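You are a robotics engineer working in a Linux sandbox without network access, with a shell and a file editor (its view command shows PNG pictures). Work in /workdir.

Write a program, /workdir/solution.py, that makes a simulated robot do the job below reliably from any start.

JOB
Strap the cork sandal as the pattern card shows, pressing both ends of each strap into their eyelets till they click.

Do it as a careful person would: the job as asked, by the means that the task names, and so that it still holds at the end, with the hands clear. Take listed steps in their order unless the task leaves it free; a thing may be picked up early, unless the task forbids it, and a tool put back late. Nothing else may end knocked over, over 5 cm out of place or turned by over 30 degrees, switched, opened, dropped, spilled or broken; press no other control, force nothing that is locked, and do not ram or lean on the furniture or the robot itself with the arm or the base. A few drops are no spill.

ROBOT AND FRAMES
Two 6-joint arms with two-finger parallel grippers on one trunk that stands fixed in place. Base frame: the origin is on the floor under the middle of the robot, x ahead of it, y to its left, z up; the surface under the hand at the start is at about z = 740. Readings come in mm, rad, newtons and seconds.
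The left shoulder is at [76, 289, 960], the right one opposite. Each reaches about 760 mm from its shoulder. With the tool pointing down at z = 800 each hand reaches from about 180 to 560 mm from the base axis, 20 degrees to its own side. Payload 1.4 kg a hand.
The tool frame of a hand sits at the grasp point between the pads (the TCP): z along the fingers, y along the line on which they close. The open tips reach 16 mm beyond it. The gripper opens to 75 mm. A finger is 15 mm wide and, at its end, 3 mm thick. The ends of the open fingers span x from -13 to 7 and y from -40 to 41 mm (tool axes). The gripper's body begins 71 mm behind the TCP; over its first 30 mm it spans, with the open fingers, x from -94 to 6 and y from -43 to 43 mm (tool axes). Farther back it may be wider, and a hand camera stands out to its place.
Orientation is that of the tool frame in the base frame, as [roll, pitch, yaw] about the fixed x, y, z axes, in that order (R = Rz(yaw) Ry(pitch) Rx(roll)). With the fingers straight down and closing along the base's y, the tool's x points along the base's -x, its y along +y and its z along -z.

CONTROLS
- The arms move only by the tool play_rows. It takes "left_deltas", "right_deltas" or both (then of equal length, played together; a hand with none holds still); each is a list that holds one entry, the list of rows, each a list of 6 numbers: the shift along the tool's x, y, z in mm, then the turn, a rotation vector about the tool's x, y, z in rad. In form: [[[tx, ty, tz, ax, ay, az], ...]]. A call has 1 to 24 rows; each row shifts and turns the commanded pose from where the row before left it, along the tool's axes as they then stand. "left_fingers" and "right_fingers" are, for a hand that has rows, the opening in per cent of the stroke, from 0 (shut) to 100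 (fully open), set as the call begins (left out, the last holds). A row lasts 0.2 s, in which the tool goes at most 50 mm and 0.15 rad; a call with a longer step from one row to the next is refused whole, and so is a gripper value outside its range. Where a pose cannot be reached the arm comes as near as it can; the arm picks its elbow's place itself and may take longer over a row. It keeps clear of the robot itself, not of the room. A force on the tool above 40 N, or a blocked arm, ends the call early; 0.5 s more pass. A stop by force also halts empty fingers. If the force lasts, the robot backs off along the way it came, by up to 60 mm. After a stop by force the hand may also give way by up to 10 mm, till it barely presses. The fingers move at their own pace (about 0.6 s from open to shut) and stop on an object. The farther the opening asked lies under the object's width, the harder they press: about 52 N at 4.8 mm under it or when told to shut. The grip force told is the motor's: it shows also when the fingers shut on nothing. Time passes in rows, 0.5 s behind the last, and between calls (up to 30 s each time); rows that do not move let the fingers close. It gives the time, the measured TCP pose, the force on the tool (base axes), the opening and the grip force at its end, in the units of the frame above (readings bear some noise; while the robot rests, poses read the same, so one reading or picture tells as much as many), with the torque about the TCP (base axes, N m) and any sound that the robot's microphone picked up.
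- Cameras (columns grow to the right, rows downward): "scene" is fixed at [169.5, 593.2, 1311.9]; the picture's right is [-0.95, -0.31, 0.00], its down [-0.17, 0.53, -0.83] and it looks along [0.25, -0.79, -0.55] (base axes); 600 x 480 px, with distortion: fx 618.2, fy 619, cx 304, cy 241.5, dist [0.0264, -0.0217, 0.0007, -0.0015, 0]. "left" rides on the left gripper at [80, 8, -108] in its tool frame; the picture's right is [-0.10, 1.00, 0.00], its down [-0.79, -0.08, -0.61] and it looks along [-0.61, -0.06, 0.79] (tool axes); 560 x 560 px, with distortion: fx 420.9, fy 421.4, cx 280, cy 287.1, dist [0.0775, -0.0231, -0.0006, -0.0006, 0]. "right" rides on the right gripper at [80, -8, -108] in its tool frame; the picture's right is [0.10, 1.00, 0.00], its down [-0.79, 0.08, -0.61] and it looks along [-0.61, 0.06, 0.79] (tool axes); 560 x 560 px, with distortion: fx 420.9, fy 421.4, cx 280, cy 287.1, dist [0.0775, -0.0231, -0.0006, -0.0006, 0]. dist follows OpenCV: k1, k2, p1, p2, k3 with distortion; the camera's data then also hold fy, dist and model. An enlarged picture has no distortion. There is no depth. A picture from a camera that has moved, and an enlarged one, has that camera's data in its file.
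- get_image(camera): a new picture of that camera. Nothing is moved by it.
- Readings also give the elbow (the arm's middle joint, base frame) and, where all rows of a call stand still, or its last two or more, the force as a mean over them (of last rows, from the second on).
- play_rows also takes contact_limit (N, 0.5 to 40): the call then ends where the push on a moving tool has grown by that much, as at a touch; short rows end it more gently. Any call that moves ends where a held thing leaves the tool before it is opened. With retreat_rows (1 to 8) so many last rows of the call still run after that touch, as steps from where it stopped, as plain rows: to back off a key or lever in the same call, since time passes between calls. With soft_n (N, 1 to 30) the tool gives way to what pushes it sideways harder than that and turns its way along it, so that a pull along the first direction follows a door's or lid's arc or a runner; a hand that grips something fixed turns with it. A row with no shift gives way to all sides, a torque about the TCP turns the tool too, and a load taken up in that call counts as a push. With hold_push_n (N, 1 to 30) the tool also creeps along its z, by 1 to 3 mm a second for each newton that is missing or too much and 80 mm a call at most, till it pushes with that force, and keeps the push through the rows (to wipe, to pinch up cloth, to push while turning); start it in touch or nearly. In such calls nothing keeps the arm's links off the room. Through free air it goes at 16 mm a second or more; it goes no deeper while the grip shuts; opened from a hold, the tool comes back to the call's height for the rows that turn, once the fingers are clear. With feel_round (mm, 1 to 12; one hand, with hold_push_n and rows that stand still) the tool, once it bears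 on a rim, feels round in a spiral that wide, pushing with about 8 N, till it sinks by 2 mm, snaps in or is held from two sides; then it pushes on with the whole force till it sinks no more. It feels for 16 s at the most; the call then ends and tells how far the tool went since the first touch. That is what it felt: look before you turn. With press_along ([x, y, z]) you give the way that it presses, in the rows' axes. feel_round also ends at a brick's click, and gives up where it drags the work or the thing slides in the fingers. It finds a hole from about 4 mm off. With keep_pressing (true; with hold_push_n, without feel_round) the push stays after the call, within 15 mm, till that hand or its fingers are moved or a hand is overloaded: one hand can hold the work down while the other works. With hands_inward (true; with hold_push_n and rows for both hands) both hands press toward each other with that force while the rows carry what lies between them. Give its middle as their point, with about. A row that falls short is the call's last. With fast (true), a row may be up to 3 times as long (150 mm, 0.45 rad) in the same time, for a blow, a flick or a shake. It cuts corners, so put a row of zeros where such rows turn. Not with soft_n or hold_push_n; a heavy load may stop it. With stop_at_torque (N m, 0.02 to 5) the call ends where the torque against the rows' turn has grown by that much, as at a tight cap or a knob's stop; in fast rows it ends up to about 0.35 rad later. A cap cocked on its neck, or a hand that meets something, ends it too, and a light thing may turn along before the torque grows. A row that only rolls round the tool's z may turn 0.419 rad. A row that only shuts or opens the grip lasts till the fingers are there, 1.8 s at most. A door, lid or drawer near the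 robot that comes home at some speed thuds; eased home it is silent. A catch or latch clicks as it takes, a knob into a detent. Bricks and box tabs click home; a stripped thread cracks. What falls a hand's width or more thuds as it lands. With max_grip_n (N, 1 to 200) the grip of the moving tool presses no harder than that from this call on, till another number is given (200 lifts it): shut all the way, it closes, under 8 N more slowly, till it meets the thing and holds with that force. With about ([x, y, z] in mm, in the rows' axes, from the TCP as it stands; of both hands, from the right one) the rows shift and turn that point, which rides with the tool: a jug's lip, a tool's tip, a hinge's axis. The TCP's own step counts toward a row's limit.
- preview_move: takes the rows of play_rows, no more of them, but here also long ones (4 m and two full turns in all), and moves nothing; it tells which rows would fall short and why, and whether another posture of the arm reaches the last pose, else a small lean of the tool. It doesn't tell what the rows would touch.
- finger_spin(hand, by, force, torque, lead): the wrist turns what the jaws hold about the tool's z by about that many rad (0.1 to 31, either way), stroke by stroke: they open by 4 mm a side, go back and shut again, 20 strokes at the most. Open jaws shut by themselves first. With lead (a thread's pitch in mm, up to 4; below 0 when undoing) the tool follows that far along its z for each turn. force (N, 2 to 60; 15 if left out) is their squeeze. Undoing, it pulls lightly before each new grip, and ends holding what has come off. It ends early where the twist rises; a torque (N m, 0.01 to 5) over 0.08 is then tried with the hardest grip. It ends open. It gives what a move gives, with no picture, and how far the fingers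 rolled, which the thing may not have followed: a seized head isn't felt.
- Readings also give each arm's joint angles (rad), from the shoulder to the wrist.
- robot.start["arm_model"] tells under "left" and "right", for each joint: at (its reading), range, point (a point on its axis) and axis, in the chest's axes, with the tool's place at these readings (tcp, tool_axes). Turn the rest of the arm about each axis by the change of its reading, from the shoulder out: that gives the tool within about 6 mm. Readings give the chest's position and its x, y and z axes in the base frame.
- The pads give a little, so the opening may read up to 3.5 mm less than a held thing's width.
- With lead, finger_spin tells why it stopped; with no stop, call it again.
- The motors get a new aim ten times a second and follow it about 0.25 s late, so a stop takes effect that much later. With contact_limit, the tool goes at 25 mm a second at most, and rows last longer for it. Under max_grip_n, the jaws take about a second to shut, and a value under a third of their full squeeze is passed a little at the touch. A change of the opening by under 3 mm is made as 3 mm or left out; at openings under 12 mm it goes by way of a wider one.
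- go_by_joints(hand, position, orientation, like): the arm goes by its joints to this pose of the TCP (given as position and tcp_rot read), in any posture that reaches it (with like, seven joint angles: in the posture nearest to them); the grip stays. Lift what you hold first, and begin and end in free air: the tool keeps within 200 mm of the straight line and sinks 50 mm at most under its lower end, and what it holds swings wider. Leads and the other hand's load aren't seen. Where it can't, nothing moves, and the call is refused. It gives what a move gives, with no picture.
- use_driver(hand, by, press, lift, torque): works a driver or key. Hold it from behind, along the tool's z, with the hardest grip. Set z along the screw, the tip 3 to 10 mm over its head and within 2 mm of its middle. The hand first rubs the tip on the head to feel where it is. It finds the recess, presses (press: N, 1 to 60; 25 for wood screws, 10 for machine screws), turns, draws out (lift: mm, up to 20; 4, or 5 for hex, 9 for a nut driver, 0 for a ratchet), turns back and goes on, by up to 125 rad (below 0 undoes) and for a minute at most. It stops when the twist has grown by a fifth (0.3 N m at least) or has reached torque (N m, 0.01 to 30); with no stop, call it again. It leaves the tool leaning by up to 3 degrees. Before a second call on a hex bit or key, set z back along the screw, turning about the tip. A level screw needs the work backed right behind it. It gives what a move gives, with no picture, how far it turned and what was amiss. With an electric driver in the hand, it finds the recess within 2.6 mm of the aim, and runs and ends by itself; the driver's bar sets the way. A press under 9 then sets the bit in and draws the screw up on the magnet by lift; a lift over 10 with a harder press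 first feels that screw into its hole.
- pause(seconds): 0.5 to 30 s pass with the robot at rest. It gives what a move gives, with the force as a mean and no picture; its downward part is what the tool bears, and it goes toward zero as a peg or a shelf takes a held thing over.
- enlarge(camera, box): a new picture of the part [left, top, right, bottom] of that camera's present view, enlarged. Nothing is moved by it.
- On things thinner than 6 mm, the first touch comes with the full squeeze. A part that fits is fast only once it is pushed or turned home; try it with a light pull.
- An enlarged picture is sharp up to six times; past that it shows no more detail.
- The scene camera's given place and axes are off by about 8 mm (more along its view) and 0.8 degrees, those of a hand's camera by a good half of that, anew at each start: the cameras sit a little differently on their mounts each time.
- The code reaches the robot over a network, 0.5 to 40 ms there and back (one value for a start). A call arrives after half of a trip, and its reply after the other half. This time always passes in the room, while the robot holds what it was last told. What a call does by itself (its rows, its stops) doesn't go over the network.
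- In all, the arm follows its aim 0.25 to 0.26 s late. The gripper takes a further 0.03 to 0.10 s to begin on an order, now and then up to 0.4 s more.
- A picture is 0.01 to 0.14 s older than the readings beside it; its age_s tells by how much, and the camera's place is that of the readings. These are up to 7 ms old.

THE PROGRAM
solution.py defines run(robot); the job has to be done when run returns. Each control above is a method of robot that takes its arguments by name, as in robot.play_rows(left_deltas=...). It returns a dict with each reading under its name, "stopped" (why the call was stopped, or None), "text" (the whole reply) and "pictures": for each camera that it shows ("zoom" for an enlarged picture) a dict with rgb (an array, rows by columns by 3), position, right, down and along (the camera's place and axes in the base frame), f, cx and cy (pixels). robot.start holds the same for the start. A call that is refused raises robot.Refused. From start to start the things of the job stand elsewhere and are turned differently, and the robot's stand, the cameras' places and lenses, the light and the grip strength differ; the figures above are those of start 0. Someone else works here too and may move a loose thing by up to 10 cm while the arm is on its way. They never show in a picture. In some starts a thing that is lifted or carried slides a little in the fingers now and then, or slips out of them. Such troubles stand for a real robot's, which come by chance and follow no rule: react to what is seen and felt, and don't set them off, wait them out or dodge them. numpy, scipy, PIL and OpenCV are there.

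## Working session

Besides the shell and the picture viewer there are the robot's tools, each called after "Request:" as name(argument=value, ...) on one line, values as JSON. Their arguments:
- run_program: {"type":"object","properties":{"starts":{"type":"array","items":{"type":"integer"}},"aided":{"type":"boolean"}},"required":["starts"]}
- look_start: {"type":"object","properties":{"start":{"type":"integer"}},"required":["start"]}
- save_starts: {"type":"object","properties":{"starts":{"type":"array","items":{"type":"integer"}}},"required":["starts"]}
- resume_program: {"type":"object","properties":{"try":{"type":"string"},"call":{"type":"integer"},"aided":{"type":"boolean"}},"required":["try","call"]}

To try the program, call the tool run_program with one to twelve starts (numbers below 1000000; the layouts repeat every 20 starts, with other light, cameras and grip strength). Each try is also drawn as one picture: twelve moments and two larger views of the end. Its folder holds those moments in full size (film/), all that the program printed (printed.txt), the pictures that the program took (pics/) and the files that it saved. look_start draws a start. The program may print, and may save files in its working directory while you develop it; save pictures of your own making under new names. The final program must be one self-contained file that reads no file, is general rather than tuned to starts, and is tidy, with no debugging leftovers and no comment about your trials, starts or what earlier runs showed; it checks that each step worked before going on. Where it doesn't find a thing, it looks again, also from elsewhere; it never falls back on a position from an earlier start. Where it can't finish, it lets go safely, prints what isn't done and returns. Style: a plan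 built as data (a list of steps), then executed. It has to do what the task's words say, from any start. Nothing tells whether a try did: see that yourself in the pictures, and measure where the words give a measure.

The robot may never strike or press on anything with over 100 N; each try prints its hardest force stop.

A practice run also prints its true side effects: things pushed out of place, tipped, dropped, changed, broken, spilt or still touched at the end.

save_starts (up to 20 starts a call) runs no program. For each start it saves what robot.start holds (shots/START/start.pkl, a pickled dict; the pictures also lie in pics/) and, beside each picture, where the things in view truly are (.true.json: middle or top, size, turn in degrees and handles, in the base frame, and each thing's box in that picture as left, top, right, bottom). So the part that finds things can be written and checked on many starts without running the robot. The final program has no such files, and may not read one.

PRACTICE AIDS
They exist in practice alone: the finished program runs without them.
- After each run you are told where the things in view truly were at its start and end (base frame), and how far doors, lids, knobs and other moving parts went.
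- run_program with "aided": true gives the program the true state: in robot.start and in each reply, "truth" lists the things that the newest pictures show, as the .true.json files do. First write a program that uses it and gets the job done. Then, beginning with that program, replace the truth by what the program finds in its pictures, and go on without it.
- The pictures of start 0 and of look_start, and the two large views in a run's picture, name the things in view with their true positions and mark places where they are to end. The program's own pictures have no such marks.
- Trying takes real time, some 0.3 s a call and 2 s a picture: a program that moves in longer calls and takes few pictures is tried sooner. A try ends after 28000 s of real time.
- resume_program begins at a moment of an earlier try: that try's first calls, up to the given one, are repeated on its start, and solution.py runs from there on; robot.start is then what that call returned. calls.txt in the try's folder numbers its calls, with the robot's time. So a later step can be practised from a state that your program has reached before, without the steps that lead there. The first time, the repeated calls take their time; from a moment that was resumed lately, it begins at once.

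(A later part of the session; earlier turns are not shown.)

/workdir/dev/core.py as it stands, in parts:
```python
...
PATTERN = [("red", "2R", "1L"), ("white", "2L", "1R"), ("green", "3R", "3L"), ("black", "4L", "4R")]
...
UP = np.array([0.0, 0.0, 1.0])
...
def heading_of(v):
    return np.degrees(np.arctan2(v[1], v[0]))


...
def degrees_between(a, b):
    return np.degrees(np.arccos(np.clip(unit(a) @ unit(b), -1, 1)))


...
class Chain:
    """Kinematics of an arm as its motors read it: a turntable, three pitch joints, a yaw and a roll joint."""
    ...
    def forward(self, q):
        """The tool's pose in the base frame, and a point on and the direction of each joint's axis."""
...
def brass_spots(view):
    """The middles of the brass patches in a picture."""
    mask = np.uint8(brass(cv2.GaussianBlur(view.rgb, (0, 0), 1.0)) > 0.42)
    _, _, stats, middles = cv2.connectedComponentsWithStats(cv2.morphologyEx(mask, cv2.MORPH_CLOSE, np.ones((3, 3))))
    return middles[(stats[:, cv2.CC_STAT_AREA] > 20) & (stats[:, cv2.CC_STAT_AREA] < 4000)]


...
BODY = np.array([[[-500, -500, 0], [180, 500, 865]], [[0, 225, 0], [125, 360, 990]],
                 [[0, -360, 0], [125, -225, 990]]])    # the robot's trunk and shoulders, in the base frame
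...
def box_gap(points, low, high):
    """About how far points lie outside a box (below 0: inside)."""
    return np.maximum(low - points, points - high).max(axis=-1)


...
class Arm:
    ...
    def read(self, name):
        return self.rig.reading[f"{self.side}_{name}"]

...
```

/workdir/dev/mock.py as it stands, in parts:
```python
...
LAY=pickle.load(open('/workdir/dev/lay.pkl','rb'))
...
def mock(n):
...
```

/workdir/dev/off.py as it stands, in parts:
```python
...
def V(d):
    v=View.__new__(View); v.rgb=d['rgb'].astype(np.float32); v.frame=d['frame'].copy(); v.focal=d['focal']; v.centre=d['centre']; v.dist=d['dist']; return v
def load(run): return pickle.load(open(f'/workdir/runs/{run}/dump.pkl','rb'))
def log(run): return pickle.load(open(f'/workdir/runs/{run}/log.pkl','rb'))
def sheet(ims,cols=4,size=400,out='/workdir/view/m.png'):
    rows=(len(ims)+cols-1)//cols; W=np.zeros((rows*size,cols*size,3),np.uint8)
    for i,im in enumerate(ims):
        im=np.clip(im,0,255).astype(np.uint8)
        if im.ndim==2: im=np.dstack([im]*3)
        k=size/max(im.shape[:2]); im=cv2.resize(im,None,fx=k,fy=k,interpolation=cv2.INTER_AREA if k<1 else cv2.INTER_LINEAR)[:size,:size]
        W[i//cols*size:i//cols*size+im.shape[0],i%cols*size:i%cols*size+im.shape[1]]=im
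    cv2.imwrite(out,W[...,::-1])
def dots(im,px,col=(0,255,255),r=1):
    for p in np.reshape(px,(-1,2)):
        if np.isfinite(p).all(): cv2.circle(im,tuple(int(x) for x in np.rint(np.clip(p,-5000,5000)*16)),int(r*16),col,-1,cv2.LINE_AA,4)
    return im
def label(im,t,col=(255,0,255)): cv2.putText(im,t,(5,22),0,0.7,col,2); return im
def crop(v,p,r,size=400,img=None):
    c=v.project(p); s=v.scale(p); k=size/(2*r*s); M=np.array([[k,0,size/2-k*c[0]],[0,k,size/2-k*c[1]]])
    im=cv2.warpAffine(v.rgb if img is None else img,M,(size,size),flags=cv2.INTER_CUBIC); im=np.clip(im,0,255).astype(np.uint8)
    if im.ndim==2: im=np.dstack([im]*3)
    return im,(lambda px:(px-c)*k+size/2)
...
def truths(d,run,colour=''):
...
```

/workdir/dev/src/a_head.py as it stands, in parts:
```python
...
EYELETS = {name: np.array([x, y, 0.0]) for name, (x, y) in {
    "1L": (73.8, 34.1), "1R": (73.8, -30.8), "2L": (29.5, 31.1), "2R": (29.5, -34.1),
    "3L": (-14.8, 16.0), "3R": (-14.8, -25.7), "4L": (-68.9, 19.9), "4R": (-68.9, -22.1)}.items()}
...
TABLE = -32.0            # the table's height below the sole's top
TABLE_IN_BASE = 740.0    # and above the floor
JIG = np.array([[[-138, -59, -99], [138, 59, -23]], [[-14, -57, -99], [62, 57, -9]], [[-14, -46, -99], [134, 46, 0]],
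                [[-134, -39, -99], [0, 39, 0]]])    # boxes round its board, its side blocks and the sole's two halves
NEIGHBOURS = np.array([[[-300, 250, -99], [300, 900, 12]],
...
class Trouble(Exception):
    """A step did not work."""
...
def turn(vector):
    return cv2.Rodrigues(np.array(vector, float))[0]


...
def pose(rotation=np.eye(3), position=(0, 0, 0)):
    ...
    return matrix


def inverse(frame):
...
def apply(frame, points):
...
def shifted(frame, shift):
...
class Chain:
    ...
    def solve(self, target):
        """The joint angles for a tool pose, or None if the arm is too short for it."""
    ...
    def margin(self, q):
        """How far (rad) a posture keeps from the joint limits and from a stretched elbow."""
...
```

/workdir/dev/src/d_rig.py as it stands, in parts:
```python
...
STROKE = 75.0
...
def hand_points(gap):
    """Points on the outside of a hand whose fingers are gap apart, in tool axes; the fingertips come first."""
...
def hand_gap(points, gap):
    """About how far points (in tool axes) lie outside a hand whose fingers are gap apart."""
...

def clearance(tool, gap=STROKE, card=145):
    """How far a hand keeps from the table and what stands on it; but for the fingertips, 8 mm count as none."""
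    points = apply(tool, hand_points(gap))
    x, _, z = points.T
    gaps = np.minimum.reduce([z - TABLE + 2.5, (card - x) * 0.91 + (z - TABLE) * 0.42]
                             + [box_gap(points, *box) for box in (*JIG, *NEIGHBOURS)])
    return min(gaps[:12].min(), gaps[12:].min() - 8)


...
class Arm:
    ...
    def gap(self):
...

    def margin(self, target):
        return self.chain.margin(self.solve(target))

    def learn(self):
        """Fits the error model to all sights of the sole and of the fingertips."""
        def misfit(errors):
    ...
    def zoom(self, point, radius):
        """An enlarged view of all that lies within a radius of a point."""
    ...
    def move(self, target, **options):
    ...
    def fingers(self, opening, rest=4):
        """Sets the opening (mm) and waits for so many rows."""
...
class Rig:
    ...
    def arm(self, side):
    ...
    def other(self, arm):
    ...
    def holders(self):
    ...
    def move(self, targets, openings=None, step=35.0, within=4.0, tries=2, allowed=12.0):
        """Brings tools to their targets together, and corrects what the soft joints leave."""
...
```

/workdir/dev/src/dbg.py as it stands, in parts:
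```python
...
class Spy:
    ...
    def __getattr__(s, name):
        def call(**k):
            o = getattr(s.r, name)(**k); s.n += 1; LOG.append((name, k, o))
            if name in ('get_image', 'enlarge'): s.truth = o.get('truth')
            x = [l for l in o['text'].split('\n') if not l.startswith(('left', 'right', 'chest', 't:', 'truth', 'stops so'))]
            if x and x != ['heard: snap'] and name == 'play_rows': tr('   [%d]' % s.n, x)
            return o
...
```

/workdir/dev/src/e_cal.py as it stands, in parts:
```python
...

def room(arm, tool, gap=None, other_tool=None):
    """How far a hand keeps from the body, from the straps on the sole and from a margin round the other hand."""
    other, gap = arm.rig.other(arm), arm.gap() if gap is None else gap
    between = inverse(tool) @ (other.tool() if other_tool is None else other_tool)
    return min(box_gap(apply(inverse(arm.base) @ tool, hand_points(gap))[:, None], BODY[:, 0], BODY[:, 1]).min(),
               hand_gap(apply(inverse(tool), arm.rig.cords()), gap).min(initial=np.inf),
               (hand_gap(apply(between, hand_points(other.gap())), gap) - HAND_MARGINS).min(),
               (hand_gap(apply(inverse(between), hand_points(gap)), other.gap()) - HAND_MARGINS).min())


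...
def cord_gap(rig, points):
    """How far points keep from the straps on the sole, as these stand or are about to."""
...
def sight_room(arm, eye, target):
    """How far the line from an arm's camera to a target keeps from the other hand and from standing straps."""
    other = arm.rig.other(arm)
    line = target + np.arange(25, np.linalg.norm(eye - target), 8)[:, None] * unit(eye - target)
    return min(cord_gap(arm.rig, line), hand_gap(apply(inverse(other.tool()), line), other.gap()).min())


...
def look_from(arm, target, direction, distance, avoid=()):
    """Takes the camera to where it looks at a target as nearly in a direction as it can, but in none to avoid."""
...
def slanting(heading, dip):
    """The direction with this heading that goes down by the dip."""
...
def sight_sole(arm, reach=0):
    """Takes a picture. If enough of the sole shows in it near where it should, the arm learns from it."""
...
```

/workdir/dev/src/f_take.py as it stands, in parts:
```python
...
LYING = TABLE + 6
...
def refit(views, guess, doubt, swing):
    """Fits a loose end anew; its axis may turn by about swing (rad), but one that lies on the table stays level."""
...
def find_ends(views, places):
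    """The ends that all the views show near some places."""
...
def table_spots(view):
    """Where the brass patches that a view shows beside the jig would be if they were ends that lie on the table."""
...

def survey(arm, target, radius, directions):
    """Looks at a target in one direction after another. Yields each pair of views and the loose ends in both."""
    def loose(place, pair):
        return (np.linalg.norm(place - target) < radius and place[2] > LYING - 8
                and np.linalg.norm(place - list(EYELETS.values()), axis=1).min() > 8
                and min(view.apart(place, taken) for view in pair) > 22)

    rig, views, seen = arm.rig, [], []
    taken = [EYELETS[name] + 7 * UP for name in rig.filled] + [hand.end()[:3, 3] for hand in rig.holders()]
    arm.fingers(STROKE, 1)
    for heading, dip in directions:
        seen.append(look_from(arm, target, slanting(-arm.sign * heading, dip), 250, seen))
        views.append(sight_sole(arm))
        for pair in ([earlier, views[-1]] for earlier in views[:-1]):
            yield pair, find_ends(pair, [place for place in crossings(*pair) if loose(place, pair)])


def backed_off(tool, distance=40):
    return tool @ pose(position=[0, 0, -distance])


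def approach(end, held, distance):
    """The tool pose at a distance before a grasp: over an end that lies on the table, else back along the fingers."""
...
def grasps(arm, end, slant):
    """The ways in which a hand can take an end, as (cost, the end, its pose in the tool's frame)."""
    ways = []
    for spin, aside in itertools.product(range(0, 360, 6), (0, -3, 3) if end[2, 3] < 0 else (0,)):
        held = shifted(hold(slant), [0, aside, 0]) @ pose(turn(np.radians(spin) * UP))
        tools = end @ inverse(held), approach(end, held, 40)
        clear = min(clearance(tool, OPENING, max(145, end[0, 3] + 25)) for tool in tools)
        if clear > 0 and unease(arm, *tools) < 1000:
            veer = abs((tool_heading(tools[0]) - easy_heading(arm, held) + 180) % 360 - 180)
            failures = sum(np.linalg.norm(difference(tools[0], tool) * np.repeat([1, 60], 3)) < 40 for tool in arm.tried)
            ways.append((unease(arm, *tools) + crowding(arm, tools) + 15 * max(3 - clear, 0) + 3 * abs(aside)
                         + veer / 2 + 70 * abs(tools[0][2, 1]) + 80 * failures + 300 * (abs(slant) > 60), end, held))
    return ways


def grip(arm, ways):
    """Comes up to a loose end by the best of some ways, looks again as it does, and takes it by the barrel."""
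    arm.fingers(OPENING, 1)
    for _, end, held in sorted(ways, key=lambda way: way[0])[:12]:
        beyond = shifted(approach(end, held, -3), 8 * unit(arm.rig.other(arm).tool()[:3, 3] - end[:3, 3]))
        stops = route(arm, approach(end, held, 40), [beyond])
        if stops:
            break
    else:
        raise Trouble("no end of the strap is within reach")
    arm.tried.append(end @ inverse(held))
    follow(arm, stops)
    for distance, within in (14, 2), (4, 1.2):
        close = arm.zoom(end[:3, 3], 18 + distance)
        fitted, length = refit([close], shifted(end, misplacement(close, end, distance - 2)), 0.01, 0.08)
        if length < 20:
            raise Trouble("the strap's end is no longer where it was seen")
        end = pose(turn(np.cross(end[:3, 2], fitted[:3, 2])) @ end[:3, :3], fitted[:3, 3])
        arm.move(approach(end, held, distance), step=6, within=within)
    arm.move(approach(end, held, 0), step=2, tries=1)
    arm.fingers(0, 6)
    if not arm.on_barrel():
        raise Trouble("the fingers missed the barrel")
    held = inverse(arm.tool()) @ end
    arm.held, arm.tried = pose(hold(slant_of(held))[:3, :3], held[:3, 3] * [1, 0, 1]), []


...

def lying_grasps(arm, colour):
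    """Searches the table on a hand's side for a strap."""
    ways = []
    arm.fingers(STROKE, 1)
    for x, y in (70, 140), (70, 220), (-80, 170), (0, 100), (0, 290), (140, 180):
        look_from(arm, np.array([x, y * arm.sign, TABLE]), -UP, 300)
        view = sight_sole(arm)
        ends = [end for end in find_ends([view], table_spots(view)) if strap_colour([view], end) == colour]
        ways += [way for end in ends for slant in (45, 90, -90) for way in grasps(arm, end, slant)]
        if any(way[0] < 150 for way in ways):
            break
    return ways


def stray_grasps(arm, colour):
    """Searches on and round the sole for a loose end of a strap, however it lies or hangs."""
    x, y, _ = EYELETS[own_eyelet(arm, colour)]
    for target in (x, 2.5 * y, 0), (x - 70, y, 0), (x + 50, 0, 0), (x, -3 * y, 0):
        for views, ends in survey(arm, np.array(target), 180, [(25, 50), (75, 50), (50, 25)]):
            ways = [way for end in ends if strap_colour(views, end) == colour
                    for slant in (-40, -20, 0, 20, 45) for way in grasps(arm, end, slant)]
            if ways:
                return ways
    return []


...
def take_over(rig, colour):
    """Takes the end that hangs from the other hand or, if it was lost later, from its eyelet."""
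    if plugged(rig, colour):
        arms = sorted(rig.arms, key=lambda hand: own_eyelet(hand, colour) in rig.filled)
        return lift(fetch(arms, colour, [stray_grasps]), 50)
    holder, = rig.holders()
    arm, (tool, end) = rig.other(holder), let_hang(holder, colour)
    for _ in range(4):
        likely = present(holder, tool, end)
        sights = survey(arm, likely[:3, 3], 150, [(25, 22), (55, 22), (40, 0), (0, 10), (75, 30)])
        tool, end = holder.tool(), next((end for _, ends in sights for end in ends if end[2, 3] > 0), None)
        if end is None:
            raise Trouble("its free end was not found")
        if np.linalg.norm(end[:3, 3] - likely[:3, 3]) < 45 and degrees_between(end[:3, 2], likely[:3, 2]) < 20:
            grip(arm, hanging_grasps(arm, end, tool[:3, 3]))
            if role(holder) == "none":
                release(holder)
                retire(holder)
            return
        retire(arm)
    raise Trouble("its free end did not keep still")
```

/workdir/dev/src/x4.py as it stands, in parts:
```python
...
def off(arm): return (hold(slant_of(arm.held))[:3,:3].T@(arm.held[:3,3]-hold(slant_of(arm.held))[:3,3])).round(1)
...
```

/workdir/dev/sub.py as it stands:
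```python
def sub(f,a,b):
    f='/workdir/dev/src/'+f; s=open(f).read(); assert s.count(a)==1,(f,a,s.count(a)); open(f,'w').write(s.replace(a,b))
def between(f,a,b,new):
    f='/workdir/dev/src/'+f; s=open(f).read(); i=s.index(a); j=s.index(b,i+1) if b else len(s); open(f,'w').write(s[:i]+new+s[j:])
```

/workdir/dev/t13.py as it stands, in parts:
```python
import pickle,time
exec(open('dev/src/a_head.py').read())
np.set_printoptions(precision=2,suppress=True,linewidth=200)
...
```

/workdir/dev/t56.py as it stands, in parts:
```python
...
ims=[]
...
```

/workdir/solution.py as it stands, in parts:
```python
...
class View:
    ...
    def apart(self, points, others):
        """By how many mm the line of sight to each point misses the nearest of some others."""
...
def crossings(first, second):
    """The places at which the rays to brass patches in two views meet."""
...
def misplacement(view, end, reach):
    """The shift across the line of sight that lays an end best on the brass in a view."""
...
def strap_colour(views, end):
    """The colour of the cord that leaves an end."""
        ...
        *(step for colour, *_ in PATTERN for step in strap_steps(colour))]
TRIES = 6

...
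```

View /workdir/runs/036_start50/film.png

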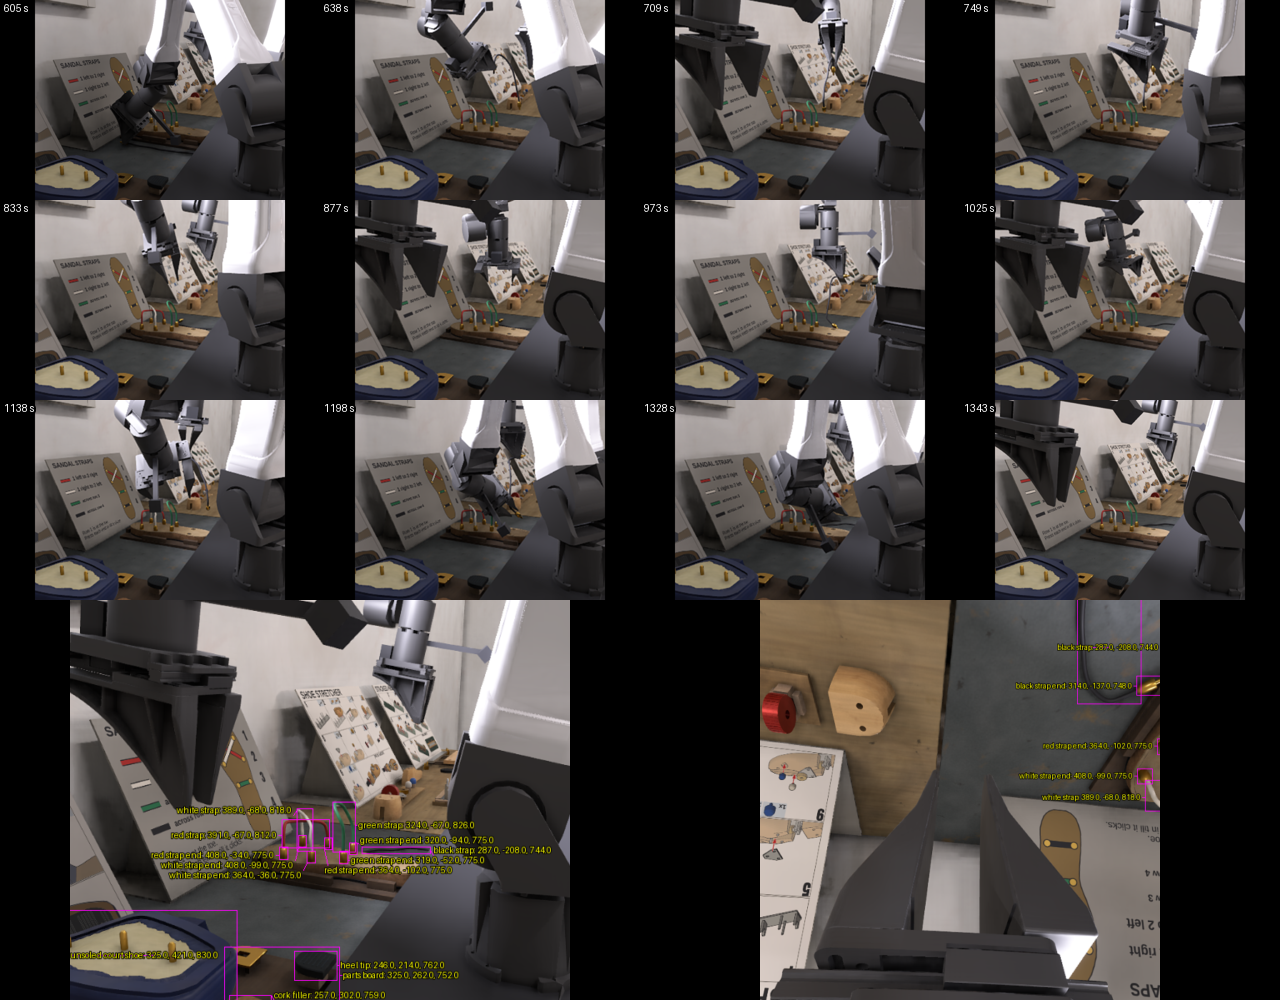

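```bash
cd /workdir && sed -i "s/'truth', 'stops so'))/'truth', 'stops so', 'hardest'))/" dev/src/dbg.py && python3 - <<'E'
exec(open('/workdir/dev/off.py').read())
run='036_start50'; ims=[]; seen=[]
for d in load(run):
    if d['name']=='find_ends' and (50<=d['n']<=63 or 227<=d['n']<=239):
        for v in d['args'][0]:
            if not any(np.allclose(v['frame'],f) for f in seen):
                seen.append(v['frame']); t=min(truths(d,run,'black'),key=lambda t:t[1][2]); vv=V(v); im=v['rgb'].copy()
                dots(im,brass_spots(vv),(255,0,0),3); ims.append(label(im,str(d['n']))); ims.append(crop(vv,t[1],30)[0]); r=t[1]-v['frame'][:3,3]
                print(d['n'],'eye',v['frame'][:3,3].round(),'h%.0f dip%.0f'%(heading_of(r),90-degrees_between(r,-UP)))
sheet(ims[:20],6,270)
E
```

```text
52 eye [-266.  147.  169.] h-28 dip22
52 eye [-182.  233.  170.] h-58 dip23
55 eye [-199.  128.  258.] h-33 dip48
58 eye [-265.   19.  218.] h6 dip35
63 eye [-72. 242. 216.] h-87 dip35
227 eye [-365.  156.  162.] h-39 dip19
227 eye [-191.  241.  156.] h-79 dip19
230 eye [-79. 267. 153.] h-101 dip17
236 eye [-322.  217.  165.] h-53 dip18
239 eye [ 22. 310. 165.] h-115 dip15
```

View /workdir/view/m.png

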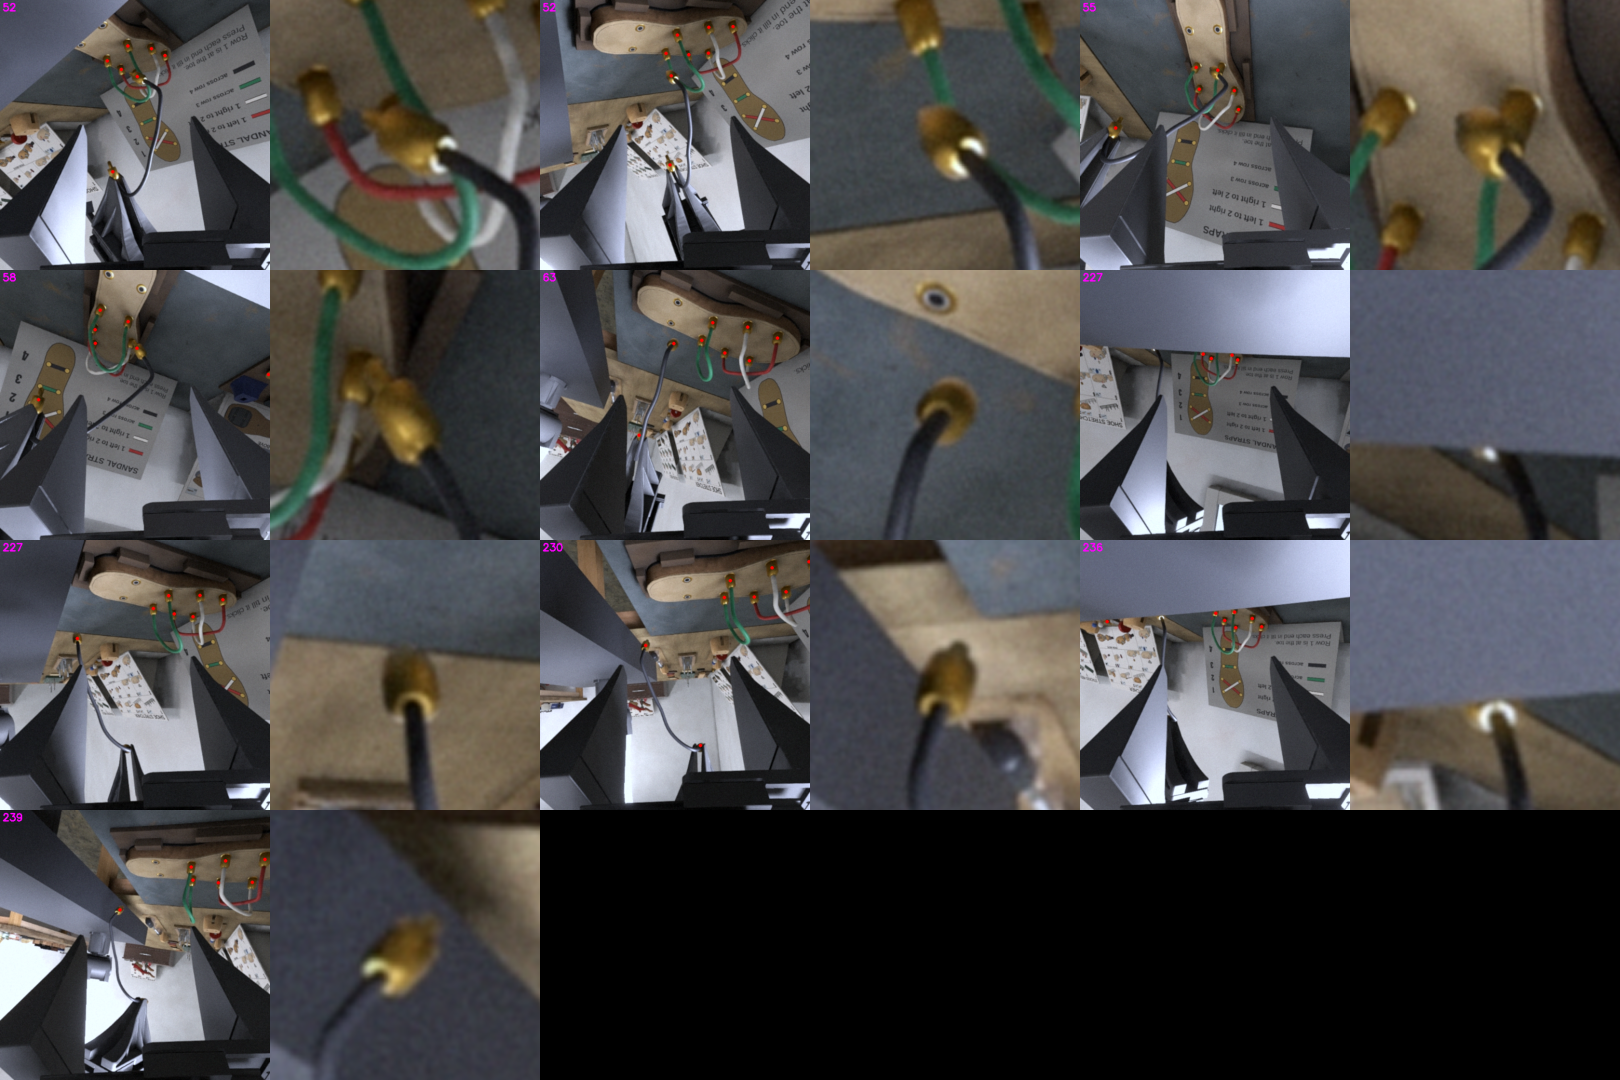

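```bash
cd /workdir && python3 - <<'E'
exec(open('/workdir/dev/off.py').read())
def gaps(run,calls=None):
    L=log(run); ch={s:Chain(L[0][2],s) for s in('left','right')}; out=[]
    for i,(n,k,o) in enumerate(L):
        if n!='play_rows': continue
        for s in ch:
            if s+'_deltas' not in k: continue
            q=np.delete(o[s+'_joint angles'],2); T,P,A=ch[s].forward(q)
            pts=np.vstack([np.linspace(P[2],P[3],8),np.linspace(P[3],P[4],3)]); g=box_gap(pts[:,None],BODY[:,0],BODY[:,1])
            out.append((g.min(),i,s,P[2].round(),P[3].round(),P[4].round(),T[:3,3].round(),g.min(0).round(),'leant' in o['text'] and [l for l in o['text'].split('\n') if 'leant' in l][0][-12:]))
    return out
for g in gaps('036_start50'):
    if g[-1] or g[0]<60: print(*g[1:])
import os
for r in sorted(os.listdir('runs')):
    if r[:3] in('033','032'):
        G=gaps(r); g=min(G,key=lambda g:g[0]); print(r,*g[1:],sum(bool(x[-1]) for x in G))
E
```

```text
223 left [  70.  368. 1209.] [  34.  129. 1138.] [  25.   69. 1079.] [104.  53. 921.] [214. 126. 294.] g, up to 6 N
253 left [  67.  359. 1212.] [  38.  115. 1153.] [  32.   57. 1093.] [105.  61. 928.] [228. 139. 282.] , up to 28 N
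255 left [  71.  366. 1209.] [  28.  120. 1174.] [  20.   72. 1106.] [ 98.  93. 945.] [241. 150. 297.] , up to 35 N
256 left [  72.  366. 1209.] [  27.  121. 1174.] [  19.   73. 1105.] [ 97.  94. 945.] [240. 150. 298.] , up to 29 N
257 right [ 108. -252. 1220.] [ 285.  -73. 1232.] [ 310.  -47. 1156.] [ 241. -106.  994.] [291. 272. 185.] , up to 23 N
259 right [ 110. -234. 1216.] [ 261.  -35. 1244.] [ 284.   -5. 1169.] [ 268.  -86. 1005.] [304. 230. 216.] , up to 25 N
260 left [  72.  366. 1209.] [  27.  121. 1174.] [  18.   73. 1105.] [ 97.  95. 945.] [240. 150. 298.] , up to 25 N
270 left [  75.  393. 1198.] [  36.  152. 1136.] [  25.   87. 1084.] [102.  55. 927.] [219. 120. 312.] , up to 23 N
329 right [ 294. -248. 1106.] [ 538. -194. 1071.] [ 582. -184. 1000.] [ 520. -161.  830.] [226. 419. 169.] , up to 28 N
330 left [  39.  296. 1221.] [ 287.  341. 1205.] [ 335.  350. 1137.] [278. 334. 961.] [272. 186. 521.] , up to 11 N
331 left [  32.  295. 1220.] [ 278.  340. 1253.] [ 326.  349. 1185.] [ 269.  333. 1009.] [320. 201. 520.] g, up to 9 N
333 left [  40.  296. 1221.] [ 287.  343. 1207.] [ 335.  352. 1139.] [277. 338. 963.] [274. 186. 521.] g, up to 9 N
334 right [ 294. -248. 1106.] [ 538. -194. 1072.] [ 581. -185. 1001.] [ 520. -161.  831.] [227. 419. 169.] g, up to 9 N
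335 right [ 295. -260. 1108.] [ 544. -218. 1106.] [ 585. -210. 1033.] [ 523. -184.  865.] [242. 439. 170.] g, up to 9 N
032_start41 752 right [  50. -312. 1222.] [ 175. -165. 1058.] [ 227. -104. 1036.] [266. -55. 860.] [171. 329.  68.] False 0
032_start43 883 right [  97. -290. 1223.] [ 251. -251. 1027.] [ 324. -232.  991.] [ 344. -177.  816.] [144. 457.  93.] False 0
032_start44 688 right [  10. -320. 1213.] [ 196. -245. 1061.] [ 271. -215. 1038.] [ 310. -149.  870.] [173. 440.  71.] False 0
032_start46 81 right [ 183. -237. 1196.] [ 266. -195.  961.] [ 336. -160.  932.] [ 400. -181.  760.] [ 96. 385. 105.] False 0
032_start47 1116 right [  93. -271. 1223.] [ 218. -160. 1034.] [ 276. -108. 1004.] [287. -52. 827.] [139. 333.  75.] False 0
032_start52 529 right [  53. -303. 1223.] [ 220. -220. 1053.] [ 292. -184. 1028.] [ 356. -183.  854.] [163. 409.  87.] False 0
033_start45 551 right [ 120. -260. 1219.] [ 243. -179. 1014.] [ 310. -135.  990.] [340. -77. 815.] [130. 360.  83.] False 0
033_start46 623 right [ 120. -264. 1219.] [ 220. -203.  995.] [ 287. -162.  967.] [302. -97. 794.] [107. 387.  69.] False 0
033_start47 469 left [  84.  281. 1224.] [ 220.  175. 1040.] [ 282.  127. 1010.] [302.  79. 832.] [145.  76. 352.] False 0
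033_start48 428 right [ -29. -345. 1195.] [ 172. -243. 1083.] [ 244. -207. 1057.] [ 292. -179.  880.] [192. 432.  83.] False 0
033_start50 600 right [  50. -308. 1222.] [ 192. -190. 1050.] [ 253. -139. 1022.] [256. -72. 849.] [157. 364.  67.] False 0
033_start51 541 right [  74. -292. 1224.] [ 213. -211. 1030.] [ 278. -173.  992.] [265. -93. 828.] [127. 398.  69.] False 0
033_start53 611 right [ 120. -267. 1220.] [ 227. -208.  999.] [ 290. -173.  955.] [264. -93. 793.] [110. 398.  72.] False 0
033_start54 607 right [  73. -295. 1224.] [ 211. -239. 1020.] [ 284. -211.  990.] [ 297. -133.  822.] [125. 436.  67.] False 0
```

```bash
cd /workdir && python3 - <<'E'
exec(open('/workdir/dev/mock.py').read())
for n in range(20):
    rig,c,ends=mock(n); print(n,[(col[0],e[:2,3].round().tolist()) for col,_,_ in PATTERN for e in ends(col) if e[0,3]>135],[(np.array(t['centre'])-c).round().tolist()+[t['yaw']] for t in LAY[n] if 'card' in t['name']][:1],end='; ')
import os
print()
for r in sorted(os.listdir('runs')):
    if r[:3] in('033','032','030'):
        L=log(r); ch={s:Chain(L[0][2],s) for s in('left','right')}; out=[]; card=set()
        so=[t['centre'] for _,_,o in L for t in (o.get('truth') or []) if t['name']=='cork sandal sole'][0]
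        for i,(n,k,o) in enumerate(L):
            card|={tuple((np.array(t['centre'])-so).round())+(t['yaw'],) for t in o.get('truth') or [] if t['name']=='pattern card'}
            if n!='play_rows': continue
            for s in ch:
                T,P,A=ch[s].forward(np.delete(o[s+'_joint angles'],2)); out.append((min(np.linalg.norm(P[3:5,:2],axis=1)).round(),i,s,P[4].round()))
        print(r,*min(out,key=lambda g:g[0]),[list(map(float,c)) for c in card])
E
```

```text
0 [('g', [187.0, -171.0])] []; 1 [] []; 2 [] []; 3 [] []; 4 [('w', [156.0, 237.0])] []; 5 [] []; 6 [] []; 7 [] []; 8 [] []; 9 [] []; 10 [] []; 11 [] [[224.0, 6.0, 88.0, -88.0]]; 12 [] []; 13 [] []; 14 [] []; 15 [('b', [162.0, 134.0])] []; 16 [] []; 17 [('w', [170.0, 202.0])] []; 18 [] []; 19 [] []; 
030_start0 68.0 96 left [  67.   10. 1087.] [[225.0, 49.0, 100.0, -92.0], [224.0, 49.0, 100.0, -92.0]]
030_start2 202.0 98 left [ 215.   30. 1096.] [[229.0, 2.0, 100.0, -92.0]]
030_start9 207.0 679 left [ 175.  111. 1055.] [[233.0, -79.0, 100.0, -90.0]]
032_start41 139.0 469 right [ 146.   11. 1045.] [[220.0, -24.0, 100.0, -92.0]]
032_start43 117.0 96 left [ 127.  -40. 1090.] [[223.0, 13.0, 100.0, -89.0]]
032_start44 143.0 684 left [ 143.   16. 1093.] [[237.0, -74.0, 100.0, -90.0]]
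032_start46 145.0 330 left [ 152.  -10. 1084.] [[228.0, -4.0, 100.0, -88.0]]
032_start47 151.0 612 right [ 130.  -78. 1087.] [[231.0, 42.0, 100.0, -92.0]]
032_start52 214.0 91 left [ 232.   33. 1080.] [[227.0, 20.0, 100.0, -87.0]]
033_start45 179.0 532 left [ 172.   50. 1054.] [[231.0, 17.0, 100.0, -88.0]]
033_start46 111.0 91 left [ 109.   21. 1082.] [[228.0, -4.0, 100.0, -88.0]]
033_start47 124.0 95 left [  61.  108. 1091.] [[231.0, 42.0, 100.0, -92.0]]
033_start48 175.0 96 left [ 197.  -18. 1086.] [[225.0, -6.0, 100.0, -88.0]]
033_start50 87.0 91 left [  85.   21. 1084.] [[219.0, -11.0, 100.0, -90.0]]
033_start51 90.0 224 right [  66.  -61. 1072.] [[224.0, 7.0, 100.0, -88.0]]
033_start53 82.0 381 left [  81.  -12. 1095.] [[232.0, -50.0, 100.0, -88.0]]
033_start54 110.0 353 left [ 109.  -22. 1095.] [[226.0, -38.0, 100.0, -94.0]]
```

```bash
cd /workdir && python3 dev/t46.py 036_start50:425:514 | cut -c1-170 | tail -12
```

```text
036_start50 443 1 [-90.    9.8  54.9] axis h-148 dip43 len 50 truth ('black', array([-90.,  15.,  55.]), 47)
036_start50 446 1 [-91.    1.7  51.7] axis h-146 dip41 len 55 truth ('black', array([-92.,   3.,  52.]), 49)
036_start50 464 2 [-104.9   -3.    66.2] axis h107 dip-22 len 23 truth ('black', array([-106.,   -1.,   66.]), 46)
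036_start50 467 2 [-106.5   -2.9   67.2] axis h83 dip-28 len 18 truth ('black', array([-106.,   -1.,   66.]), 46)
036_start50 467 2 [-105.6   -7.4   65.5] axis h-86 dip37 len 23 truth ('black', array([-106.,   -1.,   66.]), 46)
036_start50 472 2 [-102.3   -5.2   64.4] axis h135 dip-24 len 24 truth ('black', array([-106.,   -1.,   66.]), 46)
036_start50 472 2 [-102.9   -7.4   64.5] axis h132 dip-23 len 15 truth ('black', array([-106.,   -1.,   66.]), 46)
036_start50 472 2 [-106.3   -0.3   70.8] axis h99 dip-46 len 26 truth ('black', array([-106.,   -1.,   66.]), 46)
036_start50 487 2 [-91.6   0.5  50.1] axis h-136 dip42 len 36 truth ('black', array([-95.,   8.,  52.]), 47)
036_start50 503 2 [-117.6   40.8   55.6] axis h-145 dip46 len 31 truth ('black', array([-118.,   48.,   57.]), 46)
036_start50 507 1 [-118.3   44.7   56.5] axis h-150 dip44 len 57 truth ('black', array([-118.,   48.,   57.]), 46)
036_start50 510 1 [-119.7   36.9   54.4] axis h-147 dip42 len 57 truth ('black', array([-121.,   38.,   55.]), 48)
```

```bash
cd /workdir && python3 - <<'E'
exec(open('/workdir/dev/sub.py').read())
sub('d_rig.py','''    def margin(self, target):
        return self.chain.margin(self.solve(target))
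''','''    def margin(self, target):
        """How far (rad) a pose keeps from the arm's limits and from folding the wrist back onto the body."""
        wrist = apply(inverse(self.base) @ target @ inverse(self.chain.tool), self.chain.wrist)
        return min(self.chain.margin(self.solve(target)), (wrist[0] - 45) / 300)
''')
sub('d_rig.py','''def clearance(tool, gap=STROKE, card=145):''','''def card_gap(points, foot=CARD_FOOT):
    """How far points lie in front of the pattern card, which leans back from its foot."""
    return (foot - points[..., 0]) * 0.91 + (points[..., 2] - TABLE) * 0.42


def clearance(tool, gap=STROKE, card=CARD_FOOT):''')
sub('d_rig.py','''    x, _, z = points.T
    gaps = np.minimum.reduce([z - TABLE + 2.5, (card - x) * 0.91 + (z - TABLE) * 0.42]
''','''    gaps = np.minimum.reduce([points[:, 2] - TABLE + 2.5, card_gap(points, card)]
''')
sub('a_head.py','''TABLE_IN_BASE = 740.0    # and above the floor
''','''TABLE_IN_BASE = 740.0    # and above the floor
CARD_FOOT = 145.0        # the x at which the pattern card stands on it
''')
sub('e_cal.py','''    """How far the line from an arm's camera to a target keeps from the other hand and from standing straps."""''',
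'''    """How far the line from an arm's camera to a target keeps from the other hand, the body and standing straps."""''')
sub('e_cal.py','''    return min(cord_gap(arm.rig, line), hand_gap(apply(inverse(other.tool()), line), other.gap()).min())''',
'''    return min(cord_gap(arm.rig, line), hand_gap(apply(inverse(other.tool()), line), other.gap()).min(),
               body_gap(arm, line))''')
sub('e_cal.py','''def room(arm, tool, gap=None, other_tool=None):''','''def body_gap(arm, points):
    return box_gap(apply(inverse(arm.base), points)[:, None], BODY[:, 0], BODY[:, 1]).min()


def room(arm, tool, gap=None, other_tool=None):''')
sub('e_cal.py','''    return min(box_gap(apply(inverse(arm.base) @ tool, hand_points(gap))[:, None], BODY[:, 0], BODY[:, 1]).min(),''',
'''    return min(body_gap(arm, apply(tool, hand_points(gap))),''')
between('f_take.py','def survey(','def backed_off(','''def survey(arm, target, radius, directions, avoid=()):
    """Looks at a target in one direction after another. Yields each pair of views and the loose ends in both."""
    def loose(place, pair):
        return (np.linalg.norm(place - target) < radius and place[2] > LYING - 8 and card_gap(place) > 15
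                and np.linalg.norm(place - list(EYELETS.values()), axis=1).min() > 8
                and min(view.apart(place, taken) for view in pair) > 22)

    taken = [EYELETS[name] + 7 * UP for name in arm.rig.filled] + [hand.end()[:3, 3] for hand in arm.rig.holders()]
    views, avoid = [], [*avoid, *(place - target for place in taken)]
    arm.fingers(STROKE, 1)
    for heading, dip in directions:
        avoid.append(look_from(arm, target, slanting(-arm.sign * heading, dip), 250, avoid))
        views.append(sight_sole(arm))
        for pair in ([earlier, views[-1]] for earlier in views[:-1]):
            yield pair, find_ends(pair, [place for place in crossings(*pair) if loose(place, pair)])


''')
sub('f_take.py','max(145, end[0, 3] + 25)','max(CARD_FOOT, end[0, 3] + 25)')
between('f_take.py','    for distance, within in (14, 2)','    arm.move(approach(end, held, 0)','''    for distance, reach, within in (14, 12, 2), (4, 4, 1.2), (2, 4, 1.2), (1, 4, 1.2):
        close = arm.zoom(end[:3, 3], 20 + reach)
        fitted, length = refit([close], shifted(end, misplacement(close, end, reach)), 0.01, 0.08)
        if length < 20:
            raise Trouble("the strap's end is no longer where it was seen")
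        moved = np.linalg.norm(fitted[:3, 3] - end[:3, 3])
        end = pose(turn(np.cross(end[:3, 2], fitted[:3, 2])) @ end[:3, :3], fitted[:3, 3])
        arm.move(approach(end, held, distance), step=6, within=within)
        if distance < 5 and moved < 3.5:
            break
''')
between('f_take.py','def lying_grasps(','def stray_grasps(','''def lying_grasps(arm, colour):
    """Searches the table on a hand's side for a strap. An end near the card may be a printed one: two views tell."""
    ways, earlier = [], []
    arm.fingers(STROKE, 1)
    for x, y in (70, 140), (70, 220), (-80, 170), (0, 100), (0, 290), (140, 180):
        look_from(arm, np.array([x, y * arm.sign, TABLE]), -UP, 300)
        view = sight_sole(arm)
        ends = [end for end in find_ends([view], table_spots(view)) if strap_colour([view], end) == colour]
        ways += [way for end in ends for slant in (45, 90, -90) for way in grasps(arm, end, slant)
                 if card_gap(end[:3, 3]) > 0 or any(np.linalg.norm(end[:3, 3] - place) < 7 for place in earlier)]
        earlier += [end[:3, 3] for end in ends]
        if any(way[0] < 150 for way in ways):
            break
    return ways


''')
sub('f_take.py','''(0, 10), (75, 30)])
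        tool, end = holder.tool(), next((end for _, ends in sights for end in ends if end[2, 3] > 0), None)
''','''(0, 10), (75, 30)], [likely[:3, 2]])
        tool = holder.tool()
        end = next((end for _, ends in sights for end in ends if end[2, 3] > 0 and end[2, 2] < 0.2), None)
''')
E
python3 dev/res.py 033_start50 558 "[(lambda r,n:len(r.holders())==2,'left'),(lambda r,n:len(r.filled)%2==1 and len(r.holders())==1,'right')]"; python3 - <<'E'
s=open('/workdir/solution.py').read(); open('/workdir/solution.py','w').write(s.replace('TRIES = 6','TRIES = 2'))
E
```

```text
1781 ../../solution.py
```

Request:
resume_program(try="runs/033_start50", call=558, aided=true)

```text
start 50: the program ran to its end; ended at 894 s after 200 calls; force stops 0; side effects: none; picture: runs/037_start50/film.png
truly, at the start (base frame, mm): red strap middle [344.0, -162.0, 744.0]; red strap end middle [265.0, -168.0, 746.0], turned -85.0 degrees; red strap end middle [422.0, -155.0, 746.0], turned -85.0 degrees; white strap middle [363.0, 111.0, 744.0]; white strap end middle [276.0, 125.0, 746.0], turned -99.0 degrees; white strap end middle [450.0, 98.0, 746.0], turned -99.0 degrees; green strap middle [302.0, -255.0, 744.0]; green strap end middle [398.0, -276.0, 746.0], turned -103.0 degrees; black strap middle [325.0, 19.0, 743.0]; black strap end middle [214.0, 14.0, 746.0], turned -88.0 degrees; black strap end middle [435.0, 23.0, 746.0], turned -88.0 degrees; cork sandal sole middle [335.0, -69.0, 760.0], turned 0.0 degrees; heel tip middle [246.0, 214.0, 762.0], turned -180.0 degrees; heel plate middle [324.0, 214.0, 759.0], turned -180.0 degrees; heel block middle [370.0, -430.0, 762.0], turned -90.0 degrees; block heel middle [399.0, 214.0, 764.0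], turned -180.0 degrees
truly, at the end (base frame, mm): red strap middle [391.0, -67.0, 812.0]; red strap end middle [408.0, -34.0, 775.0], turned -139.0 degrees; red strap end middle [365.0, -102.0, 775.0], turned -158.0 degrees; white strap middle [389.0, -68.0, 818.0]; white strap end middle [408.0, -99.0, 775.0], turned -42.0 degrees; white strap end middle [364.0, -37.0, 775.0], turned -5.0 degrees; green strap middle [324.0, -67.0, 826.0]; green strap end middle [319.0, -52.0, 775.0], turned -154.0 degrees; green strap end middle [320.0, -94.0, 775.0], turned -155.0 degrees; black strap middle [262.0, -117.0, 801.0]; black strap end middle [226.0, -159.0, 749.0], turned -3.0 degrees; black strap end middle [265.0, -48.0, 775.0], turned 22.0 degrees; unsoled court shoe middle [325.0, 421.0, 830.0], turned -180.0 degrees; cork filler middle [257.0, 302.0, 759.0], turned -180.0 degrees; heel tip middle [246.0, 214.0, 762.0], turned -180.0 degrees; rubber tread middle [387.0, 302.0, 760.0], turned -180.0 degrees
Could not press the black strap's first end in: the end slipped from the left hand
Could not take the black strap's other end: its free end was not found
Could not press the black strap's first end in: the end slipped from the right hand
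Not done: eyelet 4R (black)
200 calls
```

```bash
cd /workdir && cat runs/037_start50/trace.txt | cut -c1-200; python3 dev/t54.py 037_start50:0:330 black | uniq | cut -c1-200
```

```text
27 take the black strap's other end [('left', 10.2, 45, [0.9, 0.0, -0.3]), ('right', 10.2, -48, [-0.2, 0.0, 0.7])] t 645.8 13
FAULT left 27
FAILED the end slipped from the left hand
30 press the black strap's first end in [('right', 10.2, -48, [-0.2, 0.0, 0.7])] t 652.3 15
FAILED its free end was not found
73 take the black strap's other end [('right', 10.2, -48, [-0.2, 0.0, 0.7])] t 722.0 38
125 take the black strap's other end [('left', 10.2, 45, [1.1, 0.0, -0.2]), ('right', 10.2, -48, [-0.2, 0.0, 0.7])] t 795.5 57
  131 4L pred [ 8.8 18.6 11.1] tip [10.6 18.6 13. ] [2. 3.] [ 0. 44.] [2 1] ([8.9, 19.1, 13.0], 6)
  135 4L pred [0.1 0.2 2.7] tip [2.2 1.7 2.4] [1. 1.] [ 0. 38.] [1 2] ([0.9, 3.1, 2.0], 3)
  138 4L pred [0.3 0.9 3.1] tip [-0.4  1.2  3.3] [-0.  1.] [ 0. 41.] [1 2] ([-1.1, 2.1, 3.0], 2)
  144 4L pred [-0.   0.9  2.4] tip [-1.3  0.2  2.2] [-0.  1.] [ 0. 34.] [2 2] ([-2.1, 1.1, 2.0], 1)
  165 press 4L 15 False 20 [-0.7 -0.5 -1.2] [ 0.7  0.7 -8.5]
  181 press 4L 15 True 11 [-0.1 -0.  -8.5] [ -0.1  -0.3 -10.5]
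FAULT right 181
FAILED the end slipped from the right hand
184 press the black strap's first end in [] t 871.8 60
16 2 [[-79, -45, 69]] -> [([-78.0, -45.0, 67.0], -135, 82)] truth [([-80.0, -45.0, 66.0], 8), ([-22.0, 19.0, 180.0], 1)]
44 2 [[-52, 23, 84]] -> [] truth [([-89.0, -47.0, 178.0], 5), ([-52.0, 21.0, 83.0], 41)]
47 2 [[-51, 20, 83]] -> [] truth [([-89.0, -47.0, 178.0], 5), ([-52.0, 21.0, 83.0], 41)]
47 2 [[-52, 21, 83]] -> [] truth [([-89.0, -47.0, 178.0], 5), ([-52.0, 21.0, 83.0], 41)]
50 2 [[-51, 20, 83]] -> [([-50.0, 17.0, 80.0], -102, 51)] truth [([-89.0, -47.0, 178.0], 5), ([-52.0, 21.0, 83.0], 41)]
61 2 [[-62, 43, 80]] -> [] truth [([-61.0, -35.0, 175.0], 6), ([-62.0, 43.0, 79.0], 41)]
65 2 [[-61, 42, 79]] -> [] truth [([-61.0, -35.0, 175.0], 6), ([-62.0, 43.0, 79.0], 41)]
65 2 [[-61, 42, 80]] -> [] truth [([-61.0, -35.0, 175.0], 6), ([-62.0, 43.0, 79.0], 41)]
70 2 [[-62, 42, 79]] -> [] truth [([-61.0, -35.0, 175.0], 6), ([-62.0, 43.0, 79.0], 41)]
70 2 [[-62, 42, 80]] -> [] truth [([-61.0, -35.0, 175.0], 6), ([-62.0, 43.0, 79.0], 41)]
70 2 [[-60, 42, 77]] -> [] truth [([-61.0, -35.0, 175.0], 6), ([-62.0, 43.0, 79.0], 41)]
73 2 [[-61, 42, 79]] -> [] truth [([-61.0, -35.0, 175.0], 6), ([-62.0, 43.0, 79.0], 41)]
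73 2 [[-60, 45, 82]] -> [([-64.0, 39.0, 79.0], 89, -43)] truth [([-61.0, -35.0, 175.0], 6), ([-62.0, 43.0, 79.0], 41)]
73 2 [[-61, 42, 79]] -> [] truth [([-61.0, -35.0, 175.0], 6), ([-62.0, 43.0, 79.0], 41)]
86 2 [[-52, 23, 82]] -> [] truth [([-90.0, -47.0, 176.0], 6), ([-52.0, 21.0, 80.0], 41)]
89 2 [[-51, 20, 81]] -> [] truth [([-90.0, -47.0, 176.0], 6), ([-52.0, 21.0, 80.0], 41)]
89 2 [[-51, 22, 82]] -> [] truth [([-90.0, -47.0, 176.0], 6), ([-52.0, 21.0, 80.0], 41)]
92 2 [] -> [] truth [([-90.0, -47.0, 176.0], 6), ([-52.0, 21.0, 80.0], 41)]
95 2 [[-51, 20, 81]] -> [([-51.0, 19.0, 79.0], -102, 50)] truth [([-90.0, -47.0, 176.0], 6), ([-52.0, 21.0, 80.0], 41)]
106 2 [[-86, 41, 79]] -> [] truth [([-113.0, -32.0, 174.0], 6), ([-87.0, 42.0, 78.0], 41)]
109 2 [[-87, 42, 79]] -> [] truth [([-114.0, -32.0, 174.0], 6), ([-88.0, 42.0, 78.0], 41)]
109 2 [[-87, 41, 79]] -> [] truth [([-114.0, -32.0, 174.0], 6), ([-88.0, 42.0, 78.0], 41)]
112 2 [[-87, 42, 79]] -> [] truth [([-114.0, -32.0, 174.0], 6), ([-88.0, 42.0, 78.0], 41)]
112 2 [[-88, 42, 80]] -> [([-85.0, 40.0, 73.0], -91, 53)] truth [([-114.0, -32.0, 174.0], 6), ([-88.0, 42.0, 78.0], 41)]
```

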